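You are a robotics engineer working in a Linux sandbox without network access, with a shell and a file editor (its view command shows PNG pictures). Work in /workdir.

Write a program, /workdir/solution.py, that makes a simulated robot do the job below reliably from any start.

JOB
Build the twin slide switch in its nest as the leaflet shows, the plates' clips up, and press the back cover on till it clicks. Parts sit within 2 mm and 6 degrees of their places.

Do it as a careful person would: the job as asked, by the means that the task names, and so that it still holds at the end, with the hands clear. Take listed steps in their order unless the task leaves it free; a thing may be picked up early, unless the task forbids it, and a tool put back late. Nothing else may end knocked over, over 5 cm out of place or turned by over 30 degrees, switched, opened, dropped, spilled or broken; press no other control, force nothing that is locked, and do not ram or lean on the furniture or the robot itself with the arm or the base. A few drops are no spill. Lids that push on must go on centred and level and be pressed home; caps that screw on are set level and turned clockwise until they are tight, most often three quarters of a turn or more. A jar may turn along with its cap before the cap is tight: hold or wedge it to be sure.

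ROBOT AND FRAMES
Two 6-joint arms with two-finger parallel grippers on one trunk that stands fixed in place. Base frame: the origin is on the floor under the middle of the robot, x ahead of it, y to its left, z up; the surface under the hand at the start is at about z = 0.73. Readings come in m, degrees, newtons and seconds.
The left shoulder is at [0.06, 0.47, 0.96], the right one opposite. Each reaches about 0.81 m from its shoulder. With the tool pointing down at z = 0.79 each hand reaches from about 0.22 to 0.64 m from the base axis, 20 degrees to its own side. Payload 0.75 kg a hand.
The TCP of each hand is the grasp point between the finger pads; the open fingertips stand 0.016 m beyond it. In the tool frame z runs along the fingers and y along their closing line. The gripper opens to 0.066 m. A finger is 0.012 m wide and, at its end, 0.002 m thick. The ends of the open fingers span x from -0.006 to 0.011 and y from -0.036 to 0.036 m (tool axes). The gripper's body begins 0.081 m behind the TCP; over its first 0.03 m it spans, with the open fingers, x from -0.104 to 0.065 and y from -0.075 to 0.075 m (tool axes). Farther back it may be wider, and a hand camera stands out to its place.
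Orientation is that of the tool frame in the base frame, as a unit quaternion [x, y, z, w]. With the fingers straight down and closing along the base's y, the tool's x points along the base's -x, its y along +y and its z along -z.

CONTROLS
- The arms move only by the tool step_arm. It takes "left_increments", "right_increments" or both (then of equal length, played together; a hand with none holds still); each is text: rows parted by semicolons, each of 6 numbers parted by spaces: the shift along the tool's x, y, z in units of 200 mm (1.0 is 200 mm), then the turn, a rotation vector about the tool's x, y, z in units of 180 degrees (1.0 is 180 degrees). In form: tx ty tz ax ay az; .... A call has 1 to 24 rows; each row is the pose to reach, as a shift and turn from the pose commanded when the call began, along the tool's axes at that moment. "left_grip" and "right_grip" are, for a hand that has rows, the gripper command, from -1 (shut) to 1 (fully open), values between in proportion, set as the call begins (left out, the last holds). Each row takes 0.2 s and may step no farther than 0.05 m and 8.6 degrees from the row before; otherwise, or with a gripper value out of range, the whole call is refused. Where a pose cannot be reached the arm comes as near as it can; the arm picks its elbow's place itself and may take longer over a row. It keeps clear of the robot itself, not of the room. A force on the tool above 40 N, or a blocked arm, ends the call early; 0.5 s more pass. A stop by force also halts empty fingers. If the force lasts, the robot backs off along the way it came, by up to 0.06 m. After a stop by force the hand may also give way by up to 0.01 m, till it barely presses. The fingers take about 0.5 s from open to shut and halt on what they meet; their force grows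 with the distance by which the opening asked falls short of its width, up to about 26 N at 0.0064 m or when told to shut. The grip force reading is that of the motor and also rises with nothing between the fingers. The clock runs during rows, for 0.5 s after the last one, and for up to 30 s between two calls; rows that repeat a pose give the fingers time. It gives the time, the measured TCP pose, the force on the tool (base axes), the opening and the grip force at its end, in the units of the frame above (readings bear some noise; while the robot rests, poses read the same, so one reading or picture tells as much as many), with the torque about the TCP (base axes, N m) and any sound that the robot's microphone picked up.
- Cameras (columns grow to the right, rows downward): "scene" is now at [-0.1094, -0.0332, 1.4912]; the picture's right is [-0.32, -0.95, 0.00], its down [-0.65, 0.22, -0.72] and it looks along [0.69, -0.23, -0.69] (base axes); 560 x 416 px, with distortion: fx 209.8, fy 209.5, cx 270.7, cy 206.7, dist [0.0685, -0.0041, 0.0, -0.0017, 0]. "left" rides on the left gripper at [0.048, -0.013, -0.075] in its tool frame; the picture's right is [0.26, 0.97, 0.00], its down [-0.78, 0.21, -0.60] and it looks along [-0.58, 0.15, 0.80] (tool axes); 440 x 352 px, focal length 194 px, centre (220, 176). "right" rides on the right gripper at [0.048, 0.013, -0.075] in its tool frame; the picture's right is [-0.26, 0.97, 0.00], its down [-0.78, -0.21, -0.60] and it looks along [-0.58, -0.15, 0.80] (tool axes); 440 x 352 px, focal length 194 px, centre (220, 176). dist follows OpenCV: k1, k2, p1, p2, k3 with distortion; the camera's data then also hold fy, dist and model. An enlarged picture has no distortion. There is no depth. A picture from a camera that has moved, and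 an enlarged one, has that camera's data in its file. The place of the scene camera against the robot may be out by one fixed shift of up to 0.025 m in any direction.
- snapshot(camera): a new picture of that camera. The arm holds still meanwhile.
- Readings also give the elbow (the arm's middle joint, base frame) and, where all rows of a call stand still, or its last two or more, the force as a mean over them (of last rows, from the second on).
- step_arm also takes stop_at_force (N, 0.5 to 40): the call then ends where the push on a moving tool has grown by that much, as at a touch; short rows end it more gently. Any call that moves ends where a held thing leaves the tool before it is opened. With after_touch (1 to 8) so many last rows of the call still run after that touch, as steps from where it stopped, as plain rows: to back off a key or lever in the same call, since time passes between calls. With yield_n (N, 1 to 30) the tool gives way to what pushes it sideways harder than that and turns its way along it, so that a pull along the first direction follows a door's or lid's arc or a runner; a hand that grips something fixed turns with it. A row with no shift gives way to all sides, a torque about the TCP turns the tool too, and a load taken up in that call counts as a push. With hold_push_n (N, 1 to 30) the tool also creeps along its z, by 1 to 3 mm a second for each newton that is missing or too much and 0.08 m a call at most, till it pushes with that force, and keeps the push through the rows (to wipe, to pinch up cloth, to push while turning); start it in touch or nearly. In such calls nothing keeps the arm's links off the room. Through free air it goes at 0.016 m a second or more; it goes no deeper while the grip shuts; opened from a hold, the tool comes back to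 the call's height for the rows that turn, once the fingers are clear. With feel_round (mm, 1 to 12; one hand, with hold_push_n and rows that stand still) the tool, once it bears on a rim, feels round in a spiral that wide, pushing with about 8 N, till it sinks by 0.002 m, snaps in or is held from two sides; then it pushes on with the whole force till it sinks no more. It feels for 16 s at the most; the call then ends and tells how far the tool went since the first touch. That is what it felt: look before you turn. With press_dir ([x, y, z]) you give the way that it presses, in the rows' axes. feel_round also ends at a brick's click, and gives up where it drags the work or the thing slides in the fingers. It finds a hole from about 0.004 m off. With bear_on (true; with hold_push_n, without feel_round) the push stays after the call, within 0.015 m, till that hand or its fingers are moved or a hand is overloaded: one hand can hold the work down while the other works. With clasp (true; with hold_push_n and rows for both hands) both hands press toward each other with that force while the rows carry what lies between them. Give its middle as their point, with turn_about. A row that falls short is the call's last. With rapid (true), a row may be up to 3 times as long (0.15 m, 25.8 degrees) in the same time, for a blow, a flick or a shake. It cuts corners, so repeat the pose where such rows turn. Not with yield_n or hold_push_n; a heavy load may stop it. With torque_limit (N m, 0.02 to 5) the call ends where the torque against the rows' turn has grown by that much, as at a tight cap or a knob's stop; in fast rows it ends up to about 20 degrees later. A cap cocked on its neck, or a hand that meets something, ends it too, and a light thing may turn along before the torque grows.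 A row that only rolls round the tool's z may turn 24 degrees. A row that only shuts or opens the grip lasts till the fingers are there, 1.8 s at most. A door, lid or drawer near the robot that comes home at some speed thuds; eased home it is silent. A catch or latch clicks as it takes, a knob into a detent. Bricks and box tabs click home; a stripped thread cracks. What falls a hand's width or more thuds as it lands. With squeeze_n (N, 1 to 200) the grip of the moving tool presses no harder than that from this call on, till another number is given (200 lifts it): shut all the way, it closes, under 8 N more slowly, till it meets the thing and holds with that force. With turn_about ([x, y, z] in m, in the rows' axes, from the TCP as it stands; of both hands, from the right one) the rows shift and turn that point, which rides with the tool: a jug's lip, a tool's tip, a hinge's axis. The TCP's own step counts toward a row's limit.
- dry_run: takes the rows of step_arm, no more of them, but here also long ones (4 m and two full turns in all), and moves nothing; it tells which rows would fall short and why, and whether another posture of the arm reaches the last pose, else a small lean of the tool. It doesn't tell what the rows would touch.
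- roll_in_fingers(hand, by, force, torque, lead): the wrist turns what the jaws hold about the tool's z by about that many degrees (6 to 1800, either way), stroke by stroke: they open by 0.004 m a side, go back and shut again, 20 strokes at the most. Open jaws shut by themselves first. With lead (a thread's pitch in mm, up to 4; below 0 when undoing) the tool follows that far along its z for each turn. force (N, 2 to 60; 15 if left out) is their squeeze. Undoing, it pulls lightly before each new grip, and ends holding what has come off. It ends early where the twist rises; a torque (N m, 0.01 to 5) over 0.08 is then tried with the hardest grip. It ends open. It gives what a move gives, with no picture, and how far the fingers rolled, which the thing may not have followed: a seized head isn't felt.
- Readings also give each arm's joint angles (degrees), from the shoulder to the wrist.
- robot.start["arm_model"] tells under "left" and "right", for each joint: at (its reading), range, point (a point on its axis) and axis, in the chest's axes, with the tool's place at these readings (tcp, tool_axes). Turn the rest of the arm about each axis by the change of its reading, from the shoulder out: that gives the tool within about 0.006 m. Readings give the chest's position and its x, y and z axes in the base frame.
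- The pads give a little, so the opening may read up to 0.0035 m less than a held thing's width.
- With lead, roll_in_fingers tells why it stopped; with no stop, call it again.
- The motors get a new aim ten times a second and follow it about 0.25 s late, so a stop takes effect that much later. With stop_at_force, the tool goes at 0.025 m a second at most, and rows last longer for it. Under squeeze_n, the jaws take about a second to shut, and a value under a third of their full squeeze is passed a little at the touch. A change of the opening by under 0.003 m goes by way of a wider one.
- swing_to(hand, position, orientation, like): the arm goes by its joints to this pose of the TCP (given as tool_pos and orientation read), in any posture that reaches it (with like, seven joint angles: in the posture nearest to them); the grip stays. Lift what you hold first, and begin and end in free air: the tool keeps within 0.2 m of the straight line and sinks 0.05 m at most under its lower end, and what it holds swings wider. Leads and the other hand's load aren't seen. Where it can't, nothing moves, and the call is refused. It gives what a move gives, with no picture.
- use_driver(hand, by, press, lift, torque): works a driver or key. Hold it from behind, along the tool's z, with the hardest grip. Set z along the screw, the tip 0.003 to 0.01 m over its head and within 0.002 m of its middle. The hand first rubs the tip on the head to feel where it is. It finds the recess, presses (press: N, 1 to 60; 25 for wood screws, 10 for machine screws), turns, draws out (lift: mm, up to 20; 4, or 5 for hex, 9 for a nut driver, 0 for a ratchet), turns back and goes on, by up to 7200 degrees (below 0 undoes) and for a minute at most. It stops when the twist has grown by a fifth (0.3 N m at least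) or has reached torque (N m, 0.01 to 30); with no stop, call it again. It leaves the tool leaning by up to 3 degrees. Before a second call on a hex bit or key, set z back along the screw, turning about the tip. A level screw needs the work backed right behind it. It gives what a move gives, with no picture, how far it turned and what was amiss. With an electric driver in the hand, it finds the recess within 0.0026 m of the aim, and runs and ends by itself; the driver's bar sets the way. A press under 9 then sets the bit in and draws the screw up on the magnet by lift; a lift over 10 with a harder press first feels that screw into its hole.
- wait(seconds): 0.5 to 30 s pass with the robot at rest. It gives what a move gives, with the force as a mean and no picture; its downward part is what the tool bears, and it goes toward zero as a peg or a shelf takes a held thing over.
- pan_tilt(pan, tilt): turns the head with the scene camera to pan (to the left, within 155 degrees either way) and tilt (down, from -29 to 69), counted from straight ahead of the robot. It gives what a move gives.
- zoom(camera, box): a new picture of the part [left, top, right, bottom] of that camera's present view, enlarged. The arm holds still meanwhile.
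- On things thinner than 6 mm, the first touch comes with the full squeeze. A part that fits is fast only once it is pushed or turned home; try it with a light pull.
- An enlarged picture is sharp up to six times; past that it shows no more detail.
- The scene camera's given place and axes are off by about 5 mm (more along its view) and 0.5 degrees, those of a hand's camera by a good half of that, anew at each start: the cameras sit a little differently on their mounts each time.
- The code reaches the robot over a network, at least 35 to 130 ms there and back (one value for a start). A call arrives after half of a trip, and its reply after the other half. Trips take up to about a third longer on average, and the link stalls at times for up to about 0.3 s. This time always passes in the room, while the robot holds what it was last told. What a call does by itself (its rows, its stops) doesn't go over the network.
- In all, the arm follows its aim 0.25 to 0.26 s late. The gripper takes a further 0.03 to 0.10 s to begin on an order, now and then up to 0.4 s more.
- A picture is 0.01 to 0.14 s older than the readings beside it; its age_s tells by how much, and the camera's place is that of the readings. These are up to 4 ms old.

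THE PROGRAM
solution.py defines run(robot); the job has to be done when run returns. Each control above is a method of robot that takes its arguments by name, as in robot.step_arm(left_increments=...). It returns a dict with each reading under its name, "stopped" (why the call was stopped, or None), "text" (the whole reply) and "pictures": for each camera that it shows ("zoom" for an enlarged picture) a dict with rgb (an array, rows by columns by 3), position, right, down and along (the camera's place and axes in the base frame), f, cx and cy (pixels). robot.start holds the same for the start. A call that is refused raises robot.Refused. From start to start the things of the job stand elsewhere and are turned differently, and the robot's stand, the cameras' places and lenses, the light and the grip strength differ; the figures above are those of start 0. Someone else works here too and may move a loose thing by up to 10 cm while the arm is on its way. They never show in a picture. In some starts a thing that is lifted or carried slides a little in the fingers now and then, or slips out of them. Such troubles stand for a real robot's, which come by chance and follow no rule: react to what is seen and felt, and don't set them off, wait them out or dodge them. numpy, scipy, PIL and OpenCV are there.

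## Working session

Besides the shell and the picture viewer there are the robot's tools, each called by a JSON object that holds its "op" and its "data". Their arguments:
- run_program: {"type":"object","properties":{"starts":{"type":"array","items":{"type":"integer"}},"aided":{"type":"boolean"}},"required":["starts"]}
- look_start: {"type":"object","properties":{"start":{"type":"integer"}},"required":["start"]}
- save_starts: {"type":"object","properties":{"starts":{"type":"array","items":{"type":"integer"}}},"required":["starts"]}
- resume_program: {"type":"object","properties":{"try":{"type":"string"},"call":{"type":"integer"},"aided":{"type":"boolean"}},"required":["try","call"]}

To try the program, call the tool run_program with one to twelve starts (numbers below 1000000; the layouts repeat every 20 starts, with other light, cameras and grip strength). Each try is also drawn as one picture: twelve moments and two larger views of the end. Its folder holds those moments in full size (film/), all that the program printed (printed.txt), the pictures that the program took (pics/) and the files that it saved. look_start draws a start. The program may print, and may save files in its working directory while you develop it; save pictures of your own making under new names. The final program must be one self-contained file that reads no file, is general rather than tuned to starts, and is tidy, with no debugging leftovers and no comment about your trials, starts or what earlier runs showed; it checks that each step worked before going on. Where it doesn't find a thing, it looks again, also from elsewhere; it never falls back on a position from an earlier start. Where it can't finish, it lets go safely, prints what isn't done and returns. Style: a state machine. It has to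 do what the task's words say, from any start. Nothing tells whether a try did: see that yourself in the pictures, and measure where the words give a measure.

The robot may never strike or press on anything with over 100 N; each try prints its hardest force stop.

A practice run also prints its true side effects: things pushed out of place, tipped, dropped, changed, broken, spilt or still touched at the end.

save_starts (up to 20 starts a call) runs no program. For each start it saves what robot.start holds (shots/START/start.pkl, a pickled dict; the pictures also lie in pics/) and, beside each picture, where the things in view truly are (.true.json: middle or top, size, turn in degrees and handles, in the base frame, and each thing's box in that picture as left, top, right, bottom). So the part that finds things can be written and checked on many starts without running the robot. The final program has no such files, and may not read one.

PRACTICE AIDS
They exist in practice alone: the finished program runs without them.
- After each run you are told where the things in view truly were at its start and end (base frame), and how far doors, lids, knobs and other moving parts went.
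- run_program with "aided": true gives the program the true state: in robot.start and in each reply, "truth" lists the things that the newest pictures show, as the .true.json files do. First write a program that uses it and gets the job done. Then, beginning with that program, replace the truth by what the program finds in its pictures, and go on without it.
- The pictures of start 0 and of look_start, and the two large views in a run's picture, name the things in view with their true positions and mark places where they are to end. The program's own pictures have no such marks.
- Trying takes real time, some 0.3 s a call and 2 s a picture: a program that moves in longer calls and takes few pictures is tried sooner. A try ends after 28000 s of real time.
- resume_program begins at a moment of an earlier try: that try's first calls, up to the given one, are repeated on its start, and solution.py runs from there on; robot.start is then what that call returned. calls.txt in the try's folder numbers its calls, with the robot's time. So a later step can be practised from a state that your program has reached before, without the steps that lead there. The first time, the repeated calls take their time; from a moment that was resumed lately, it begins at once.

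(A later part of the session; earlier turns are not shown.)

```bash
cd /workdir && cat src/p3*
```

```text
# ---------------------------------------------------------------- seeing

# A pose, how well the picture bears it out, the share of its edges in view, and the pose's covariance.
Sighting = namedtuple('Sighting', 'pose quality seen doubt', defaults=(0.0, 0.0, np.eye(6)))
QUALITY = attrgetter('quality')


class Picture:
    """An undistorted picture and the pose of its camera."""

    def __init__(self, data):
        self.rgb = np.asarray(data['rgb'])[..., :3].astype(np.float32)
        self.size = np.array(self.rgb.shape[1::-1])
        self.focal, self.middle = data['f'], np.array([data['cx'], data['cy']]) - 0.5
        self.pose = shift(data['position'])
        axes = np.array([data['right'], data['down'], data['along']]).T
        self.pose[:3, :3] = Rotation.from_matrix(axes).as_matrix()
        self.smooth = cv2.GaussianBlur(self.rgb, (0, 0), 0.8)
        self.maps = None

    @property
    def eye(self):
        return self.pose[:3, 3]

    def pixels(self, points):
        local = apply(inverse(self.pose), points)
        return self.middle + self.focal * local[..., :2] / np.maximum(local[..., 2:], 0.005)

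    def scale(self, point):
        """The size of a pixel at a point."""
        return (point - self.eye) @ self.pose[:3, 2] / self.focal

    def rays(self, pixels):
        flat = (pixels - self.middle) / self.focal
        return np.concatenate([flat, np.ones_like(flat[..., :1])], -1) @ self.pose[:3, :3].T

    def ground(self, pixels, height):
        rays = self.rays(pixels)
        return self.eye + rays * (height - self.eye[2]) / rays[..., 2:]

    def slide(self, pose, point, rise):
        """The pose, moved along the line of sight to a point till it has risen by that much."""
        return shift((self.eye - point) * rise / (self.eye - point)[2]) @ pose

    def shows(self, pixels, border=3):
        return np.all((pixels > border) & (pixels < self.size - 1 - border), -1)

    def silhouette(self, things, grow=0):
        """A mask of the (shape, pose) pairs, grown by some pixels."""
        mask = np.zeros(self.rgb.shape[:2], np.uint8)
        for shape, pose in things:
            for corners in self.pixels(apply(pose, shape.corners)):
                hull = cv2.convexHull(np.round(corners * 8).astype(np.int32))
                cv2.fillConvexPoly(mask, hull, 1, shift=3)
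        return cv2.dilate(mask, np.ones((2 * int(grow) + 1,) * 2, np.uint8)) > 0

    def colour(self, name):
        """How much each pixel has the named colour."""
        if self.maps is None:
            self.maps = {key: value.astype(np.float32) for key, value in colour_maps(self.smooth).items()}
        return self.maps[name]


def colour_maps(rgb):
    """How much each pixel has each colour, judged against the green mat around it."""
    logs = np.log(rgb + 8)
    light, a, b = logs.mean(2), logs[..., 0] - logs[..., 1], logs[..., 2] - logs[..., 1]
    tone, greenish = np.dstack([light, a, b]), (np.abs(a + b + 0.34) < 0.12) & (a < 0.05) & (b < -0.03)
    usual = np.median(tone[greenish], 0) if greenish.mean() > 0.02 else np.array([4.8, -0.17, -0.16])
    weight = (norm((tone - usual) * [0.12, 1, 1]) < 0.08).astype(np.float32)[..., None]
    sums = cv2.resize(np.dstack([tone * weight, weight]), None, fx=1 / 8, fy=1 / 8, interpolation=cv2.INTER_AREA)
    sums = cv2.resize(cv2.GaussianBlur(sums, (0, 0), 5), rgb.shape[1::-1])
    light, a, b = np.moveaxis(tone - (sums[..., :3] + 0.02 * usual) / (sums[..., 3:] + 0.02), 2, 0)
    strength, hue = np.hypot(a - 0.16, b - 0.14), np.arctan2(b - 0.14, a - 0.16) / DEG
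    greyness = 0.78 * a + 0.62 * b
    dull = ramp(-strength, -0.22, 0.1)
    warm = ramp(strength, 0.2, 0.12) * ramp(hue, -85, 20) * ramp(-hue, -30, 20)
    return {'green': ramp(-greyness, 0.13, 0.1),
            'red': warm * ramp(hue, -19, 10),
            'brown': warm * ramp(-hue, 17, 10),
            'dark': np.maximum(dull * ramp(greyness, 0.09, 0.08) * ramp(-light, 0, 0.4), ramp(-light, 1.1, 0.4)),
            'pale': dull * ramp(greyness, 0.075, 0.07) * ramp(light, -0.6, 0.4),
            'mat': ramp(-np.hypot(a, b), -0.11, 0.08) * ramp(light, -1.1, 0.3)}


def zoom(robot, camera, pose, points):
    """An enlarged picture of the points, by a camera that has about this pose."""
    view = robot.start['pictures'][camera]
    size = np.array(np.shape(view['rgb'])[1::-1])
    local = apply(inverse(pose), np.reshape(points, (-1, 3)))
    flat = local[:, :2] / np.maximum(local[:, 2:], 0.02)
    pixels = np.clip(view['f'] * flat + (view['cx'], view['cy']), 0, size)
    half = np.clip(np.max(np.ptp(pixels, axis=0) / size), 1 / 6, 1) * size / 2
    middle = np.clip((pixels.min(0) + pixels.max(0)) / 2, half, size - half)
    box = np.round(np.r_[middle - half, middle + half]).astype(int).tolist()
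    return Picture(robot.zoom(camera=camera, box=box)['pictures']['zoom'])


def cube(centre, half):
    return centre + half * np.array(list(product((-1, 1), repeat=3)))


def sample(image, pixels):
    pixels = pixels.astype(np.float32)
    return cv2.remap(image, pixels[..., 0], pixels[..., 1], cv2.INTER_LINEAR, borderMode=cv2.BORDER_REPLICATE)


def edges_in_view(picture, shape, pose, others):
    """The shape's edge points that the picture shows, and their share of those that it could show."""
    points, along, weight = shape.face.edges(apply(inverse(pose), picture.eye))
    world = apply(pose, points)
    keep = picture.shows(picture.pixels(world))
    for other, other_pose in others:
        back = inverse(other_pose)
        grow = 0.6 * MM if isinstance(other, Fingers) else 0.3 * MM
        keep &= ~other.hides(apply(back, world), apply(back, picture.eye), grow)
    return points[keep], along[keep], weight[keep], weight[keep].sum() / max(weight.sum(), 1e-9)


def edge_normals(picture, pose, points, along):
    pixels = picture.pixels(apply(pose, points))
    tangent = picture.pixels(apply(pose, points + 0.1 * MM * along)) - pixels
    return pixels, tangent[:, ::-1] * [-1, 1] / (norm(tangent)[:, None] + 1e-12)


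def nearest_edges(picture, pixels, normals, reach, colour, outline):
    """For each pixel, the distance along its normal to a picture edge and that edge's contrast.
    The normals point outward, and on the outline an edge where the thing's colour ends is preferred."""
    steps = np.arange(-np.ceil(reach) - 1, np.ceil(reach) + 1.5, 0.5)
    lines = pixels[:, None] + normals[:, None] * steps[:, None]
    tangent = (normals[:, ::-1] * [1, -1])[:, None]
    profile = sum(sample(picture.smooth, lines + side * tangent) for side in (-2, 0, 2)) / 3
    slope = norm(profile[:, 2:] - profile[:, :-2]) / np.sqrt(profile[:, 1:-1].mean(2) / 100 + 0.1)
    peaks = (slope[:, 1:-1] >= slope[:, 2:]) & (slope[:, 1:-1] > slope[:, :-2])
    inner, outer = (sample(picture.colour(colour), lines[:, 2:-2] + side * normals[:, None]) for side in (-2, 2))
    liking = np.exp(1.5 * outline[:, None] * (inner - outer) - (steps[2:-2] / reach) ** 2)
    best = np.argmax(np.sqrt(slope[:, 1:-1]) * peaks * liking, 1)
    row = np.arange(len(pixels))
    a, b, c = (slope[row, best + k] for k in range(3))
    return steps[best + 2] + np.clip(0.25 * (a - c) / np.minimum(a - 2 * b + c, -1e-6), -1, 1), b * peaks[row, best]


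def fit(picture, shape, colour, pose, spread, others=(), reach=2.5, prior=None, axes=np.eye(3)):
    """Draws a pose onto the picture's edges within reach (mm). The spread says how far the pose
    may lie from the prior: along the axes in mm, then about them in degrees."""
    prior = pose if prior is None else prior
    stiffness = 1 / (np.array(spread) * UNITS) ** 2
    scale = picture.scale(apply(pose, shape.centre))
    wide, tight = max(reach * MM / scale, 2.5), max(0.5 * MM / scale, 1.5)
    for span in np.maximum(np.geomspace(wide, 0.7 * tight, 8), tight):
        points, along, weight, seen = edges_in_view(picture, shape, pose, others)
        if len(points) < 12:
            return Sighting(pose)
        pixels, normals = edge_normals(picture, pose, points, along)
        miss, contrast = nearest_edges(picture, pixels, normals, span, colour, weight == 1)
        centre, world = apply(pose, shape.centre), apply(pose, points)
        push = np.c_[normals * picture.focal, -np.sum(normals * (pixels - picture.middle), 1)]
        push = push @ picture.pose[:3, :3].T / (picture.scale(world) * picture.focal)[:, None]
        rates = np.c_[push @ axes, np.cross(world - centre, push) @ axes]
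        astray = np.r_[(centre - apply(prior, shape.centre)) @ axes, rotvec(pose @ inverse(prior)) @ axes]
        trust = 0.25 * weight * np.minimum(contrast / 12, 1) / (1 + (0.35 * MM / scale) ** 2)
        step = np.zeros(6)
        for width in (0.7, 0.4, 0.3):
            w = trust / (1 + ((miss - rates @ step) / (width * span)) ** 2) ** 2
            evidence = rates.T @ (rates * w[:, None])
            step = np.linalg.solve(evidence + np.diag(stiffness), rates.T @ (w * miss) - stiffness * astray)
        pose = shift(axes @ step[:3]) @ turn(axes @ step[3:], centre) @ pose
    found = ramp(contrast, 4, 4) * np.exp(-((miss - rates @ step) / (0.7 * tight)) ** 2)
    return Sighting(pose, np.sum(weight * found) / weight.sum(), seen, inverse(evidence + np.eye(6)))


def near_and_far(picture, shape, colour, poses, spread, others, axes=np.eye(3), wide=(4, 4, 4, 10, 10, 10)):
    """Fits a thing close to one of the poses that it should have, and within the wide spread of the first."""
    pose, centre = poses[0], apply(poses[0], shape.centre)
    near = max((fit(picture, shape, colour, start, spread, others, 2.0, axes=axes) for start in poses), key=QUALITY)
    starts = [near.pose, shift(wide[2] * MM * axes[:, 2]) @ pose]
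    starts += [turn(side * wide[3 + k] * DEG * axes[:, k], centre) @ pose for k in (0, 1) for side in (-1.2, 1.2)]
    far = max((fit(picture, shape, colour, start, wide, others, 3.5, pose, axes) for start in starts), key=QUALITY)
    return near, far


def outdoes(picture, shape, far, near, others, least):
    """Whether one sighting matches clearly better than another, and their edges lie at least so many mm apart."""
    points, along, weight, _ = edges_in_view(picture, shape, near.pose, others)
    pixels, normals = edge_normals(picture, near.pose, points, along)
    apart = np.sum((picture.pixels(apply(far.pose, points)) - pixels) * normals, 1) * picture.scale(near.pose[:3, 3])
    apart = np.sqrt(np.sum(weight * apart ** 2) / max(weight.sum(), 1))
    dbg('    near %.2f far %.2f apart %.2f' % (near.quality, far.quality, apart / MM), np.r_[apply(far.pose, shape.centre) - apply(near.pose, shape.centre), rotvec(far.pose @ inverse(near.pose))] / UNITS)  #DBG
    return far.quality > near.quality + 0.12 and apart > least * MM


def measure(picture, shape, colour, poses, spread, others, least=0.65):
    """Finds a thing in one of the poses that it should have, unless the picture clearly shows it in another."""
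    near, far = near_and_far(picture, shape, colour, poses, spread, others)
    return far if outdoes(picture, shape, far, near, others, least) else near


def measure_held(picture, shape, colour, pose, slack, others, axes):
    """Finds a thing between the pads of a tool with these axes. The better a free fit matches, the more of its shift
    is believed; its turn only if that shows clearly. Blur makes small things seem a little nearer than they are."""
    near, far = near_and_far(picture, shape, colour, [pose], slack * np.array([1.5, 0.5, 1, 1.5, 2, 1.2]), others, axes,
                             (4, 0.7, 4, 2, 10, 2))
    sight = apply(far.pose, shape.centre) - picture.eye
    slide = picture.eye + sight - apply(near.pose, shape.centre)
    back = sight / norm(sight) * 0.8 * MM * (shape.radius < 30 * MM)
    if outdoes(picture, shape, far, near._replace(pose=shift(slide) @ near.pose), others, 0.6):
        return far._replace(pose=shift(back) @ far.pose)
    return near._replace(pose=shift(ramp(far.quality - near.quality, 0.1, 0.3) * (slide + back)) @ near.pose)


def colour_match(picture, shape, pose, colour, others):
    """How much more of the colour lies inside the shape's outline than just outside it, on its worst sides."""
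    centre = apply(pose, shape.centre)
    band = max(2.5 * MM / picture.scale(centre), 2)
    inside, outside = picture.silhouette([(shape.face, pose)]), ~picture.silhouette([(shape, pose)])
    depth, distance = (cv2.distanceTransform(mask.astype(np.uint8), cv2.DIST_L2, 3) for mask in (inside, outside))
    v, u = np.nonzero((depth + distance > 1) & (depth + distance <= 1 + band))
    keep = np.ones(len(u), bool)
    for other, other_pose in others if len(u) else ():
        if norm(apply(other_pose, other.centre) - centre) < 0.15:
            back = inverse(other_pose)
            near = picture.eye + picture.rays(np.c_[u, v]) * picture.scale(centre) * picture.focal
            keep &= ~other.hides(apply(back, near), apply(back, picture.eye), 0.6 * MM)
    u, v = u[keep], v[keep]
    column, row = picture.pixels(centre)
    sector = (np.arctan2(v - row, u - column) // (np.pi / 4)) % 8
    amount, within = picture.colour(colour)[v, u], inside[v, u]
    contrasts = np.sort([amount[(sector == k) & within].mean() - amount[(sector == k) & ~within].mean()
                         for k in range(8) if min(np.sum((sector == k) & within), np.sum((sector == k) & ~within)) > 5])
    return (contrasts.mean() + contrasts[:2].mean()) / 2 if len(contrasts) > 2 else 0.0


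def isolation(picture, shape, pose, others):
    """The share of bare mat and known things around the shape; it is small for a piece of something larger."""
    band = max(2 * MM / picture.scale(apply(pose, shape.centre)), 2)
    ring = picture.silhouette([(shape, pose)], 2.5 * band) & ~picture.silhouette([(shape, pose)], band)
    return np.r_[np.maximum(picture.colour('mat'), picture.silhouette(others, band))[ring], 1].mean()


def lone_lip(picture, plate, colour):
    """The only end (-1, 1) of a plate at which a lip of its slider shows; 0 if the plate lies between both."""
    spots = np.dstack([*np.mgrid[-23:23.1:0.25, -6:7], np.full((185, 13), 2.3)]) * MM
    red, green, _ = np.log(sample(picture.smooth, picture.pixels(apply(plate, spots))).mean(1) + 8).T
    tint = red - green if colour == 'red' else green - red
    ends = np.array([tint[:24].max(), tint[-24:].max()]) - np.median(tint)
    dbg('    lips', ends)  #DBG
    return np.sign(ends[1] - ends[0]) if ends.min() < 0.25 * ends.max() else 0


def match_templates(picture, shape, colour, poses, radius, others):
    """Slides each pose across the picture by up to the radius; gives (score, pose) for its best place."""
    centre = apply(poses[0], shape.centre)
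    cell = max(0.9 * MM, picture.scale(centre))
    shrink, span = picture.scale(centre) / cell, int(radius / cell) + 1
    half = span + int(1.6 * shape.radius / cell) + 12
    origin = picture.pixels(centre) * shrink - half
    grid = (np.dstack(np.mgrid[:2 * half + 1, :2 * half + 1][::-1]) + origin) / shrink
    overhead = [(other, pose) for other, pose in others
                if isinstance(other, Fingers) or apply(pose, other.centre)[2] > centre[2] + 25 * MM]
    blocked = picture.silhouette(overhead, 2 / shrink)
    free = picture.shows(grid, 1) & (sample(blocked.astype(np.float32), grid) < 0.5)
    patch = sample(cv2.GaussianBlur(picture.rgb, (0, 0), 0.7 / shrink), grid)
    dx, dy = (cv2.Sobel(np.sqrt(patch + 10), cv2.CV_32F, *order) / 8 for order in ((1, 0), (0, 1)))
    size = np.sqrt(np.sum(dx * dx + dy * dy, 2)) + 1e-6
    maps = []
    for heading in np.arange(12) * np.pi / 12:
        agree = (norm(dx * np.cos(heading) + dy * np.sin(heading)) / size) ** 8 * np.minimum(size / 0.4, 1)
        agree = cv2.dilate(np.where(free, agree, 0.3).astype(np.float32), np.ones((3, 3), np.uint8))
        maps.append(cv2.GaussianBlur(agree, (0, 0), 0.9))
    maps.append(np.where(free, sample(picture.colour(colour), grid), 0.35).astype(np.float32))
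    windows = np.lib.stride_tricks.sliding_window_view(np.array(maps), (2 * span + 1,) * 2, (1, 2))
    probes = np.mgrid[-1:1:19j, -1:1:19j].reshape(2, -1).T * (shape.radius + 3 * MM) / picture.scale(centre)
    results = []
    for pose in poses:
        middle, back = apply(pose, shape.centre), inverse(pose)
        eye = apply(back, picture.eye)
        points, along, weight = shape.face.edges(eye, 1 + len(shape.face.point) // 170)
        pixels, normals = edge_normals(picture, pose, points, along)
        layer = np.round(np.arctan2(normals[:, 1], normals[:, 0]) / np.pi * 12).astype(int) % 12
        spots = picture.pixels(middle) + probes
        far = apply(back, picture.eye + 3 * picture.rays(spots))
        inside = shape.hides(far, eye)
        ring = shape.hides(far, eye, 3.5 * MM) & ~inside
        pixels = np.r_[pixels, spots[inside], spots[ring]]
        layer = np.r_[layer, np.full(inside.sum() + ring.sum(), 12)]
        weight = np.r_[weight / weight.sum(), inside[inside] * 0.6 / inside.sum(), ring[ring] * -0.6 / ring.sum()]
        u, v = np.clip(np.round(pixels * shrink - origin).astype(int) - span, 0, 2 * (half - span)).T
        score = np.tensordot(weight.astype(np.float32), windows[layer, v, u], 1)
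        best = np.array(np.unravel_index(score.argmax(), score.shape))[::-1] - span
        moved = picture.ground(picture.pixels(middle) + best / shrink, middle[2])
        results.append((score.max(), shift(moved - middle) @ pose))
    return results


def search(picture, shape, colour, poses, radius, spread, others=(), tries=5):
    """The best sighting of a shape that lies within the radius of one of the poses."""
    results = sorted(match_templates(picture, shape, colour, poses, radius, others), key=lambda r: -r[0])
    best, tried = Sighting(poses[0]), []
    for score, pose in results:
        if len(tried) == tries or score < 0.7 * results[0][0]:
            break
        if any(angle(pose, old) < 12 * DEG and norm(pose[:3, 3] - old[:3, 3]) < 5 * MM for old in tried):
            continue
        tried.append(pose)
        found = fit(picture, shape, colour, pose, spread, others, 3.5)
        quality = 0.6 * found.quality + 0.4 * colour_match(picture, shape, found.pose, colour, others)
        best = max(best, found._replace(quality=quality * min(1, 0.3 + found.seen)), key=QUALITY)
    return best._replace(quality=best.quality * min(1, isolation(picture, shape, best.pose, others) / 0.85))


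def seek(picture, shape, colour, pose, radius, spread, others):
    """Finds a large thing that lies near the camera, and whose looks therefore change with its place.
    The search begins at poses all over the spread and, unless that settles it, again where it has led."""
    def around(start, sideways):
        steps = list(product((-1, 0, 1), repeat=4)) * np.array([sideways, sideways, spread[2] * MM, spread[5] * DEG])
        poses = [shift(step[:3]) @ start @ turn(step[3] * Z) for step in sorted(np.unique(steps, axis=0), key=norm)]
        return search(picture, shape, colour, poses, max(radius - sideways, radius / 2), 2.5 * spread, others)

    best = around(pose, spread[:2].max() * MM)
    if best.quality < 0.8:
        spot = picture.ground(picture.pixels(best.pose[:3, 3]), pose[2, 3])
        best = max(best, around(shift(spot - pose[:3, 3]) @ pose, 0), key=QUALITY)
        best = max(best, around(best.pose, 0), key=QUALITY)
    return best
```

```bash
cd /workdir && cat src/p4*
```

```text
# ---------------------------------------------------------------- the arms

class Trouble(Exception):
    """A step didn't work."""


class Arm:
    """One arm with its soft joints and its hand camera.

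    The true joint angles differ from their readings, and the arm's base from its place on the map.
    A Kalman filter learns these biases from every sight of a known thing. Public poses are true poses.
    """
    LIMITS = np.array([[-168, -98, 2, -168, 15, -168], [168, 68.5, 170, 168, 120, 168]]) * DEG
    STIFFNESS = np.array([170, 170, 250, 60, 60, 30])
    MOST_LAG = np.array([0.2, 0.25, 0.5, 0.4, 0.6, 0.5]) * DEG
    REACH = 0.597
    OPEN = 66 * MM
    RUN_UP = 21 * MM

    def __init__(self, robot, side):
        self.robot, self.side = robot, side
        model = robot.start['arm_model'][side]
        shoulder, elbow, wrist = np.array(model['point'])[[1, 3, 5]]
        self.shoulder = shoulder + robot.start['chest position']
        self.upper, self.lower, self.hand = norm(np.array([elbow - shoulder, wrist - elbow, model['tcp'] - wrist]))
        ahead = (wrist - shoulder) * [1, 1, 0]
        self.bend = np.arctan2((elbow - shoulder) @ ahead / norm(ahead), (elbow - shoulder)[2]) - model['at'][1] * DEG
        self.signs = np.array([-1, 1, 1, -1, 1, -1]) if side == 'left' else np.ones(6)
        self.bias = np.zeros(9)
        self.doubt = np.diag(np.r_[np.array([0.7, 0.6, 0.8, 2, 1.2, 2]) * DEG, np.array([15, 15, 1]) * MM] ** 2)
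        self.extra_lag = np.zeros((2, 6))
        self.command = self.aim = self.travel = None
        self.heard_click = False
        self.note(robot.start)
        self.mount = inverse(self.read) @ Picture(robot.start['pictures'][side]).pose
        self.camera = self.mount

    # kinematics

    def forward(self, q):
        """The read pose of the tool at these joint angles, and its Jacobian."""
        links = (shift(self.shoulder), np.eye(4), shift(self.upper * turn(self.bend * Y)[:3, 2]),
                 shift(self.lower * Z), np.eye(4), np.eye(4))
        pose, axes, pivots = np.eye(4), [], []
        for link, axis, value in zip(links, (Z, Y, Y, Z, Y, Z), q):
            pose = pose @ link @ turn(value * axis)
            axes.append(pose[:3, :3] @ axis)
            pivots.append(pose[:3, 3])
        pose = pose @ shift(self.hand * Z)
        return pose, np.c_[np.cross(axes, pose[:3, 3] - pivots), axes].T

    def joints(self, poses):
        """The joint angles for any number of true poses, and the wrist's distance from the shoulder."""
        axes = poses[..., :3, :3]
        wrist = poses[..., :3, 3] - self.bias[6:] - self.hand * axes[..., 2] - self.shoulder
        reach = norm(wrist)
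        cosine = (np.minimum(reach, self.REACH + 5 * MM) ** 2 - self.upper ** 2 - self.lower ** 2)
        elbow = np.arccos(np.clip(cosine / (2 * self.upper * self.lower), -1, 1))
        yaw = np.arctan2(wrist[..., 1], wrist[..., 0])
        raised = np.arccos(wrist[..., 2] / reach) - np.arctan2(self.lower * np.sin(elbow),
                                                               self.upper + self.lower * np.cos(elbow))
        ahead = np.stack([np.cos(yaw), np.sin(yaw), 0 * yaw], -1)
        sin, cos = np.sin(raised + elbow)[..., None], np.cos(raised + elbow)[..., None]
        M = np.stack([ahead * cos - Z * sin, np.cross(Z, ahead), ahead * sin + Z * cos], -2) @ axes
        q = np.stack([yaw, raised - self.bend, elbow + self.bend, np.arctan2(M[..., 1, 2], M[..., 0, 2]),
                      np.arccos(np.clip(M[..., 2, 2], -1, 1)), np.arctan2(M[..., 2, 1], -M[..., 2, 0])], -1)
        return q - self.bias[:6], reach

    def strain(self, poses):
        """How awkward poses are for this arm; infinite where it can't take them."""
        q, reach = self.joints(poses)
        within = np.all((q > self.LIMITS[0]) & (q < self.LIMITS[1]), -1) & (reach < self.REACH) & (reach > 0.27)
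        eye = (poses @ self.mount[:, 3])[..., :3] - poses[..., :3, 3]
        lean = np.arccos(np.clip(-poses[..., 2, 2], -1, 1))
        awkward = np.stack([(reach - 0.56) / 0.03, (q[..., 1] / DEG - 62) / 6, (np.abs(q[..., 5]) / DEG - 150) / 20,
                            lean / (35 * DEG), (0.85 - eye[..., 2] / norm(eye)) / 0.3])
        return np.where(within, np.sum(np.maximum(awkward, 0) ** 2, 0), np.inf)

    def true(self, q):
        return shift(self.bias[6:]) @ self.forward(q + self.bias[:6])[0]

    @property
    def pose(self):
        return self.true(self.q)

    def sway(self, point):
        """How the biases move a point that is seen from the hand, and how they turn the view."""
        rates = self.forward(self.q + self.bias[:6])[1]
        rates[:3] += np.cross(rates[3:].T, point - self.pose[:3, 3]).T
        return np.c_[rates, np.eye(6, 3)]

    def spread(self, point):
        """How far a thing at that point may seem shifted (mm) and turned (degrees) to the hand's camera."""
        rates = self.sway(point)
        return np.sqrt(np.diag(rates @ self.doubt @ rates.T)) / UNITS

    def learn(self, seen, known, doubt):
        """Corrects the biases by a thing that was seen in one pose and is known to have another.
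        Tells whether the two agree well enough to be believed."""
        rates, miss = self.sway(seen[:3, 3]), difference(known, seen)
        weight = inverse(rates @ self.doubt @ rates.T + doubt)
        dbg('  learn', self.side, miss / UNITS, 'chi %.0f' % (miss @ weight @ miss), 'sd', np.sqrt(np.diag(doubt)) / UNITS)  #DBG
        if miss @ weight @ miss > 40:
            self.doubt *= 2
            return False
        gain = self.doubt @ rates.T @ weight
        self.bias += gain @ miss
        self.doubt += np.diag(np.r_[[0.05 * DEG] * 6, [0.2 * MM] * 3] ** 2) - gain @ rates @ self.doubt
        dbg('    bias', self.bias[:6] / DEG, self.bias[6:] / MM)  #DBG
        return True

    # readings and pictures

    def note(self, reply):
        self.heard_click |= any(sound in str(reply.get('heard')) for sound in ('snap', 'click'))
        dbg('  HEARD', reply['heard']) if reply.get('heard') else None  #DBG
        self.gap = reply[f'{self.side}_finger_gap']
        self.read = shift(reply[f'{self.side}_tool_pos'])
        self.read[:3, :3] = Rotation.from_quat(reply[f'{self.side}_orientation']).as_matrix()
        q = np.delete(reply[f'{self.side}_joint angles'], 2) * DEG * self.signs
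        pose, jacobian = self.forward(q)
        self.q = q + least_change(jacobian, difference(self.read, pose), 0.03 * MM, 0.04 * DEG, np.full(6, 0.04 * DEG))

    def look(self, points):
        self.note(self.robot.wait(seconds=0.5))
        picture = zoom(self.robot, self.side, self.pose @ self.mount, points)
        picture.pose = self.pose @ self.camera
        return picture

    def fingers(self):
        return Fingers(self.gap), self.pose

    def calibrate(self):
        """Finds out where the camera sits on its mount, from a picture of the fingers."""
        fingers = Fingers(self.gap)
        picture = self.look(apply(self.pose, fingers.point[fingers.point[:, 2] > -12 * MM] * [1.3, 1.15, 1.5]))
        starts = [self.pose @ shift(3 * MM * step) for step in np.r_[[0 * X], np.eye(3), -np.eye(3)]]
        spread = (4, 4, 4, 0.25, 0.25, 0.25)
        found = max((fit(picture, fingers, 'dark', pose, spread, (), 4, self.pose) for pose in starts), key=QUALITY)
        if found.quality > 0.4:
            self.camera = inverse(found.pose) @ picture.pose
        return found.quality > 0.4

    # moves

    def lag(self, q, way):
        """How far the command must lie beyond the joints to move them each way (-1, 1) or to hold them (0)."""
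        lever = self.forward(q)[1][2]
        upper, lower = np.sin(q[1] + self.bend), np.sin(q[1] + q[2])
        sag = np.array([0, -0.68 - 1.14 * upper, 0.31 - 0.76 * lower, 1.75 * lever[3], 1.55 * lever[4], 0])
        friction = np.array([0.15, 0.75 + 0.6 * upper, 0.35, 0.15, 0.25, 0.13])
        return (sag + way * friction) * DEG + ((1 - way) * self.extra_lag[0] + (1 + way) * self.extra_lag[1]) / 2

    def swing(self, q):
        pose = self.forward(q)[0]
        reply = self.robot.swing_to(hand=self.side, position=pose[:3, 3].tolist(),
                                    orientation=Rotation.from_matrix(pose[:3, :3]).as_quat().tolist(),
                                    like=np.insert(q * self.signs / DEG, 2, 0).tolist())
        self.command = pose
        self.check(reply)

    def check(self, reply):
        self.note(reply)
        if reply['stopped']:
            dbg('  STOPPED', reply['stopped'])  #DBG
            raise Trouble(f'the {self.side} arm was held up')

    def relax(self):
        """Commands the joints to stay where they are, so that they neither creep nor press."""
        self.swing(self.q + self.lag(self.q, 0))

    def play(self, commands, **options):
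        """Sends commanded poses as rows of step_arm."""
        rows = []
        for before, after in zip([self.command] + commands, commands):
            count = 1 + int(max(norm(after[:3, 3] - before[:3, 3]) / 0.045, angle(after, before) / (8.3 * DEG)))
            rows += [blend(before, after, (k + 1) / count) for k in range(count)]
        for first in range(0, len(rows), 24):
            steps = [inverse(self.command) @ row for row in rows[first:first + 24]]
            text = '; '.join(' '.join(f'{v:.7f}' for v in np.r_[T[:3, 3] / 0.2, rotvec(T) / np.pi]) for T in steps)
            reply = self.robot.step_arm(**{f'{self.side}_increments': text}, **options)
            self.command = self.command @ steps[-1]
            self.check(reply)

    def glide(self, path, **options):
        """Follows true poses with the joints' friction taken up, and comes to rest at the last."""
        joints = self.joints(np.array(path))[0]
        ways = np.clip(np.diff(np.r_[[self.q], joints], axis=0) / (0.03 * DEG), -1, 1)
        stops = [(self.q, ways[0]), *zip(joints, ways), *[(joints[-1], ways[-1])] * 2, (joints[-1], 0)]
        self.play([self.forward(q + self.lag(q, way))[0] for q, way in stops], **options)

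    def line(self, target, step=8 * MM, **options):
        start = self.pose
        count = 1 + int(max(norm(target[:3, 3] - start[:3, 3]) / step, angle(target, start) / (4 * DEG)))
        self.glide([blend(start, target, (k + 1) / count) for k in range(count)], **options)

    def rise(self, height, **options):
        self.line(shift(height * Z) @ self.pose, **options)

    def lower_to(self, target, learn=0.0):
        """Comes straight down onto a nearby pose, as exactly as the arm can.

        A joint only keeps a steady lag behind its command while it turns, so all six are kept turning,
        the quick wrist joints as little as that allows. In free air, a share of the miss can be learnt.
        """
        self.aim = self.joints(target)[0]
        rates = self.forward(self.aim)[1]
        travels = DEG * np.array([(yaw, 0, elbow, 0, 0, 0)
                                  for yaw in (-0.4, -0.25, 0.25, 0.4) for elbow in np.arange(-4, -1.1, 0.2)])
        travels[:, [1, 3, 4]] = np.linalg.solve(rates[:3, [1, 3, 4]], (-self.RUN_UP * Z - travels @ rates[:3].T).T).T
        wrist = np.abs(travels[:, 3:5]) / DEG
        costs = norm(wrist) + 4 * np.maximum(0.7 - wrist, 0).sum(1) - 0.1 * travels[:, 2] / DEG
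        travel = self.travel = travels[costs.argmin()]
        roll = rates[5] @ travel / -rates[5, 5]
        travel[5] = np.copysign(max(abs(roll), 0.6 * DEG), roll)
        way = np.sign(travel)
        self.swing(self.aim - travel + self.lag(self.aim, -way))
        self.swing(self.aim + self.lag(self.aim, way))
        if learn:
            dbg('  swing end', difference(self.pose, target) / UNITS)  #DBG
            self.note(self.robot.wait(seconds=0.5))
            if self.pose[2, 3] < target[2, 3] + 3 * MM:
                self.extra_lag += learn * np.array([way < 0, way > 0]) * (self.aim - self.q)
                self.extra_lag = np.clip(self.extra_lag, -self.MOST_LAG, self.MOST_LAG)
        dbg('  lower_to miss', difference(self.pose, target) / UNITS, 'q', np.round(self.q / DEG), 'travel', travel / DEG)  #DBG

    def touch_down(self, depth):
        """Carries the last descent on in small steps, till the tool has sunk by that depth or is held up."""
        floor = self.pose[2, 3] - depth
        while self.pose[2, 3] > floor:
            before = self.read[2, 3]
            self.aim = self.aim + self.travel * 3 * MM / self.RUN_UP
            self.swing(self.aim + self.lag(self.aim, np.sign(self.travel)))
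            dbg('  sink miss', difference(self.read, self.forward(self.aim)[0]) / UNITS)  #DBG
            if self.read[2, 3] > max(before - 1.2 * MM, self.forward(self.aim)[0][2, 3] + 6.5 * MM):
                break

    def bearing(self, q, force):
        """The joint command with which a tool that is held up at q pushes straight down with about that force."""
        torques = self.forward(q)[1][2] * -force
        return q + self.lag(q, np.clip(2 * torques, -1, 1)) + torques / self.STIFFNESS

    def press(self, q, force):
        self.play([self.forward(self.bearing(q, force))[0]] * 3)

    def rub(self, middle, moves, force):
        """Bears down lightly while the wrist leads the tool through moves (x, y, twist) about a pose."""
        q = self.joints(middle)[0]
        turns = np.linalg.solve(self.forward(q)[1][[0, 1, 5], 3:], np.transpose(moves)).T
        self.play([self.forward(self.bearing(q, force) + np.r_[0, 0, 0, wrist])[0] for wrist in turns])
        self.aim = self.q

    def circle(self, middle, radius):
        """Rubs once round a pose, so that a part on a rim slips in."""
        phase = np.arange(11) * np.pi / 4 + radius / MM * 4
        self.rub(middle, np.c_[radius * np.cos(phase), radius * np.sin(phase), 0.8 * DEG * np.sin(1.7 * phase)], 1.5)

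    def sweep(self, middle, way, lead, width, force):
        """Rubs to and fro along a line in ever shorter strokes. In spite of friction, they end at the lead."""
        rows = np.arange(1, 23 if width < 5 * MM else 47)
        strokes = np.minimum(1.2 * (1 - rows / rows[-1]), 1) * width * np.sin(rows * np.pi / 4)
        self.rub(middle, np.outer(lead + np.r_[strokes, 0, 0], way * (1, 1, 0)), force)

    def nudge(self, middle, way, miss, width, force):
        """Works the tool along a line by short sweeps, till the miss (a function) is made up."""
        lead = 0.0
        for attempt in range(8):
            dbg('  CENTRE off %.1f' % (miss() / MM))  #DBG
            if abs(miss()) < (0.3 + 0.04 * attempt) * MM:
                break
            lead -= 0.5 * np.clip(miss(), -1.5 * MM, 1.5 * MM)
            self.sweep(middle, way, lead, width, force)

    def jaws(self, gap):
        """Opens or shuts the fingers where the tool stands."""
        self.play([self.command], **self.grip(gap))

    def grip(self, gap):
        return {f'{self.side}_grip': float(np.clip(2 * gap / self.OPEN - 1, -1, 1))}


def least_change(jacobian, miss, shift_slack, turn_slack, freedom):
    """The joint change that makes up a miss of the tool, by weighted least squares."""
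    rates, slack = jacobian * freedom, np.repeat([shift_slack, turn_slack], 3)
    return freedom * (rates.T @ np.linalg.solve(rates @ rates.T + np.diag(slack ** 2), miss))
```

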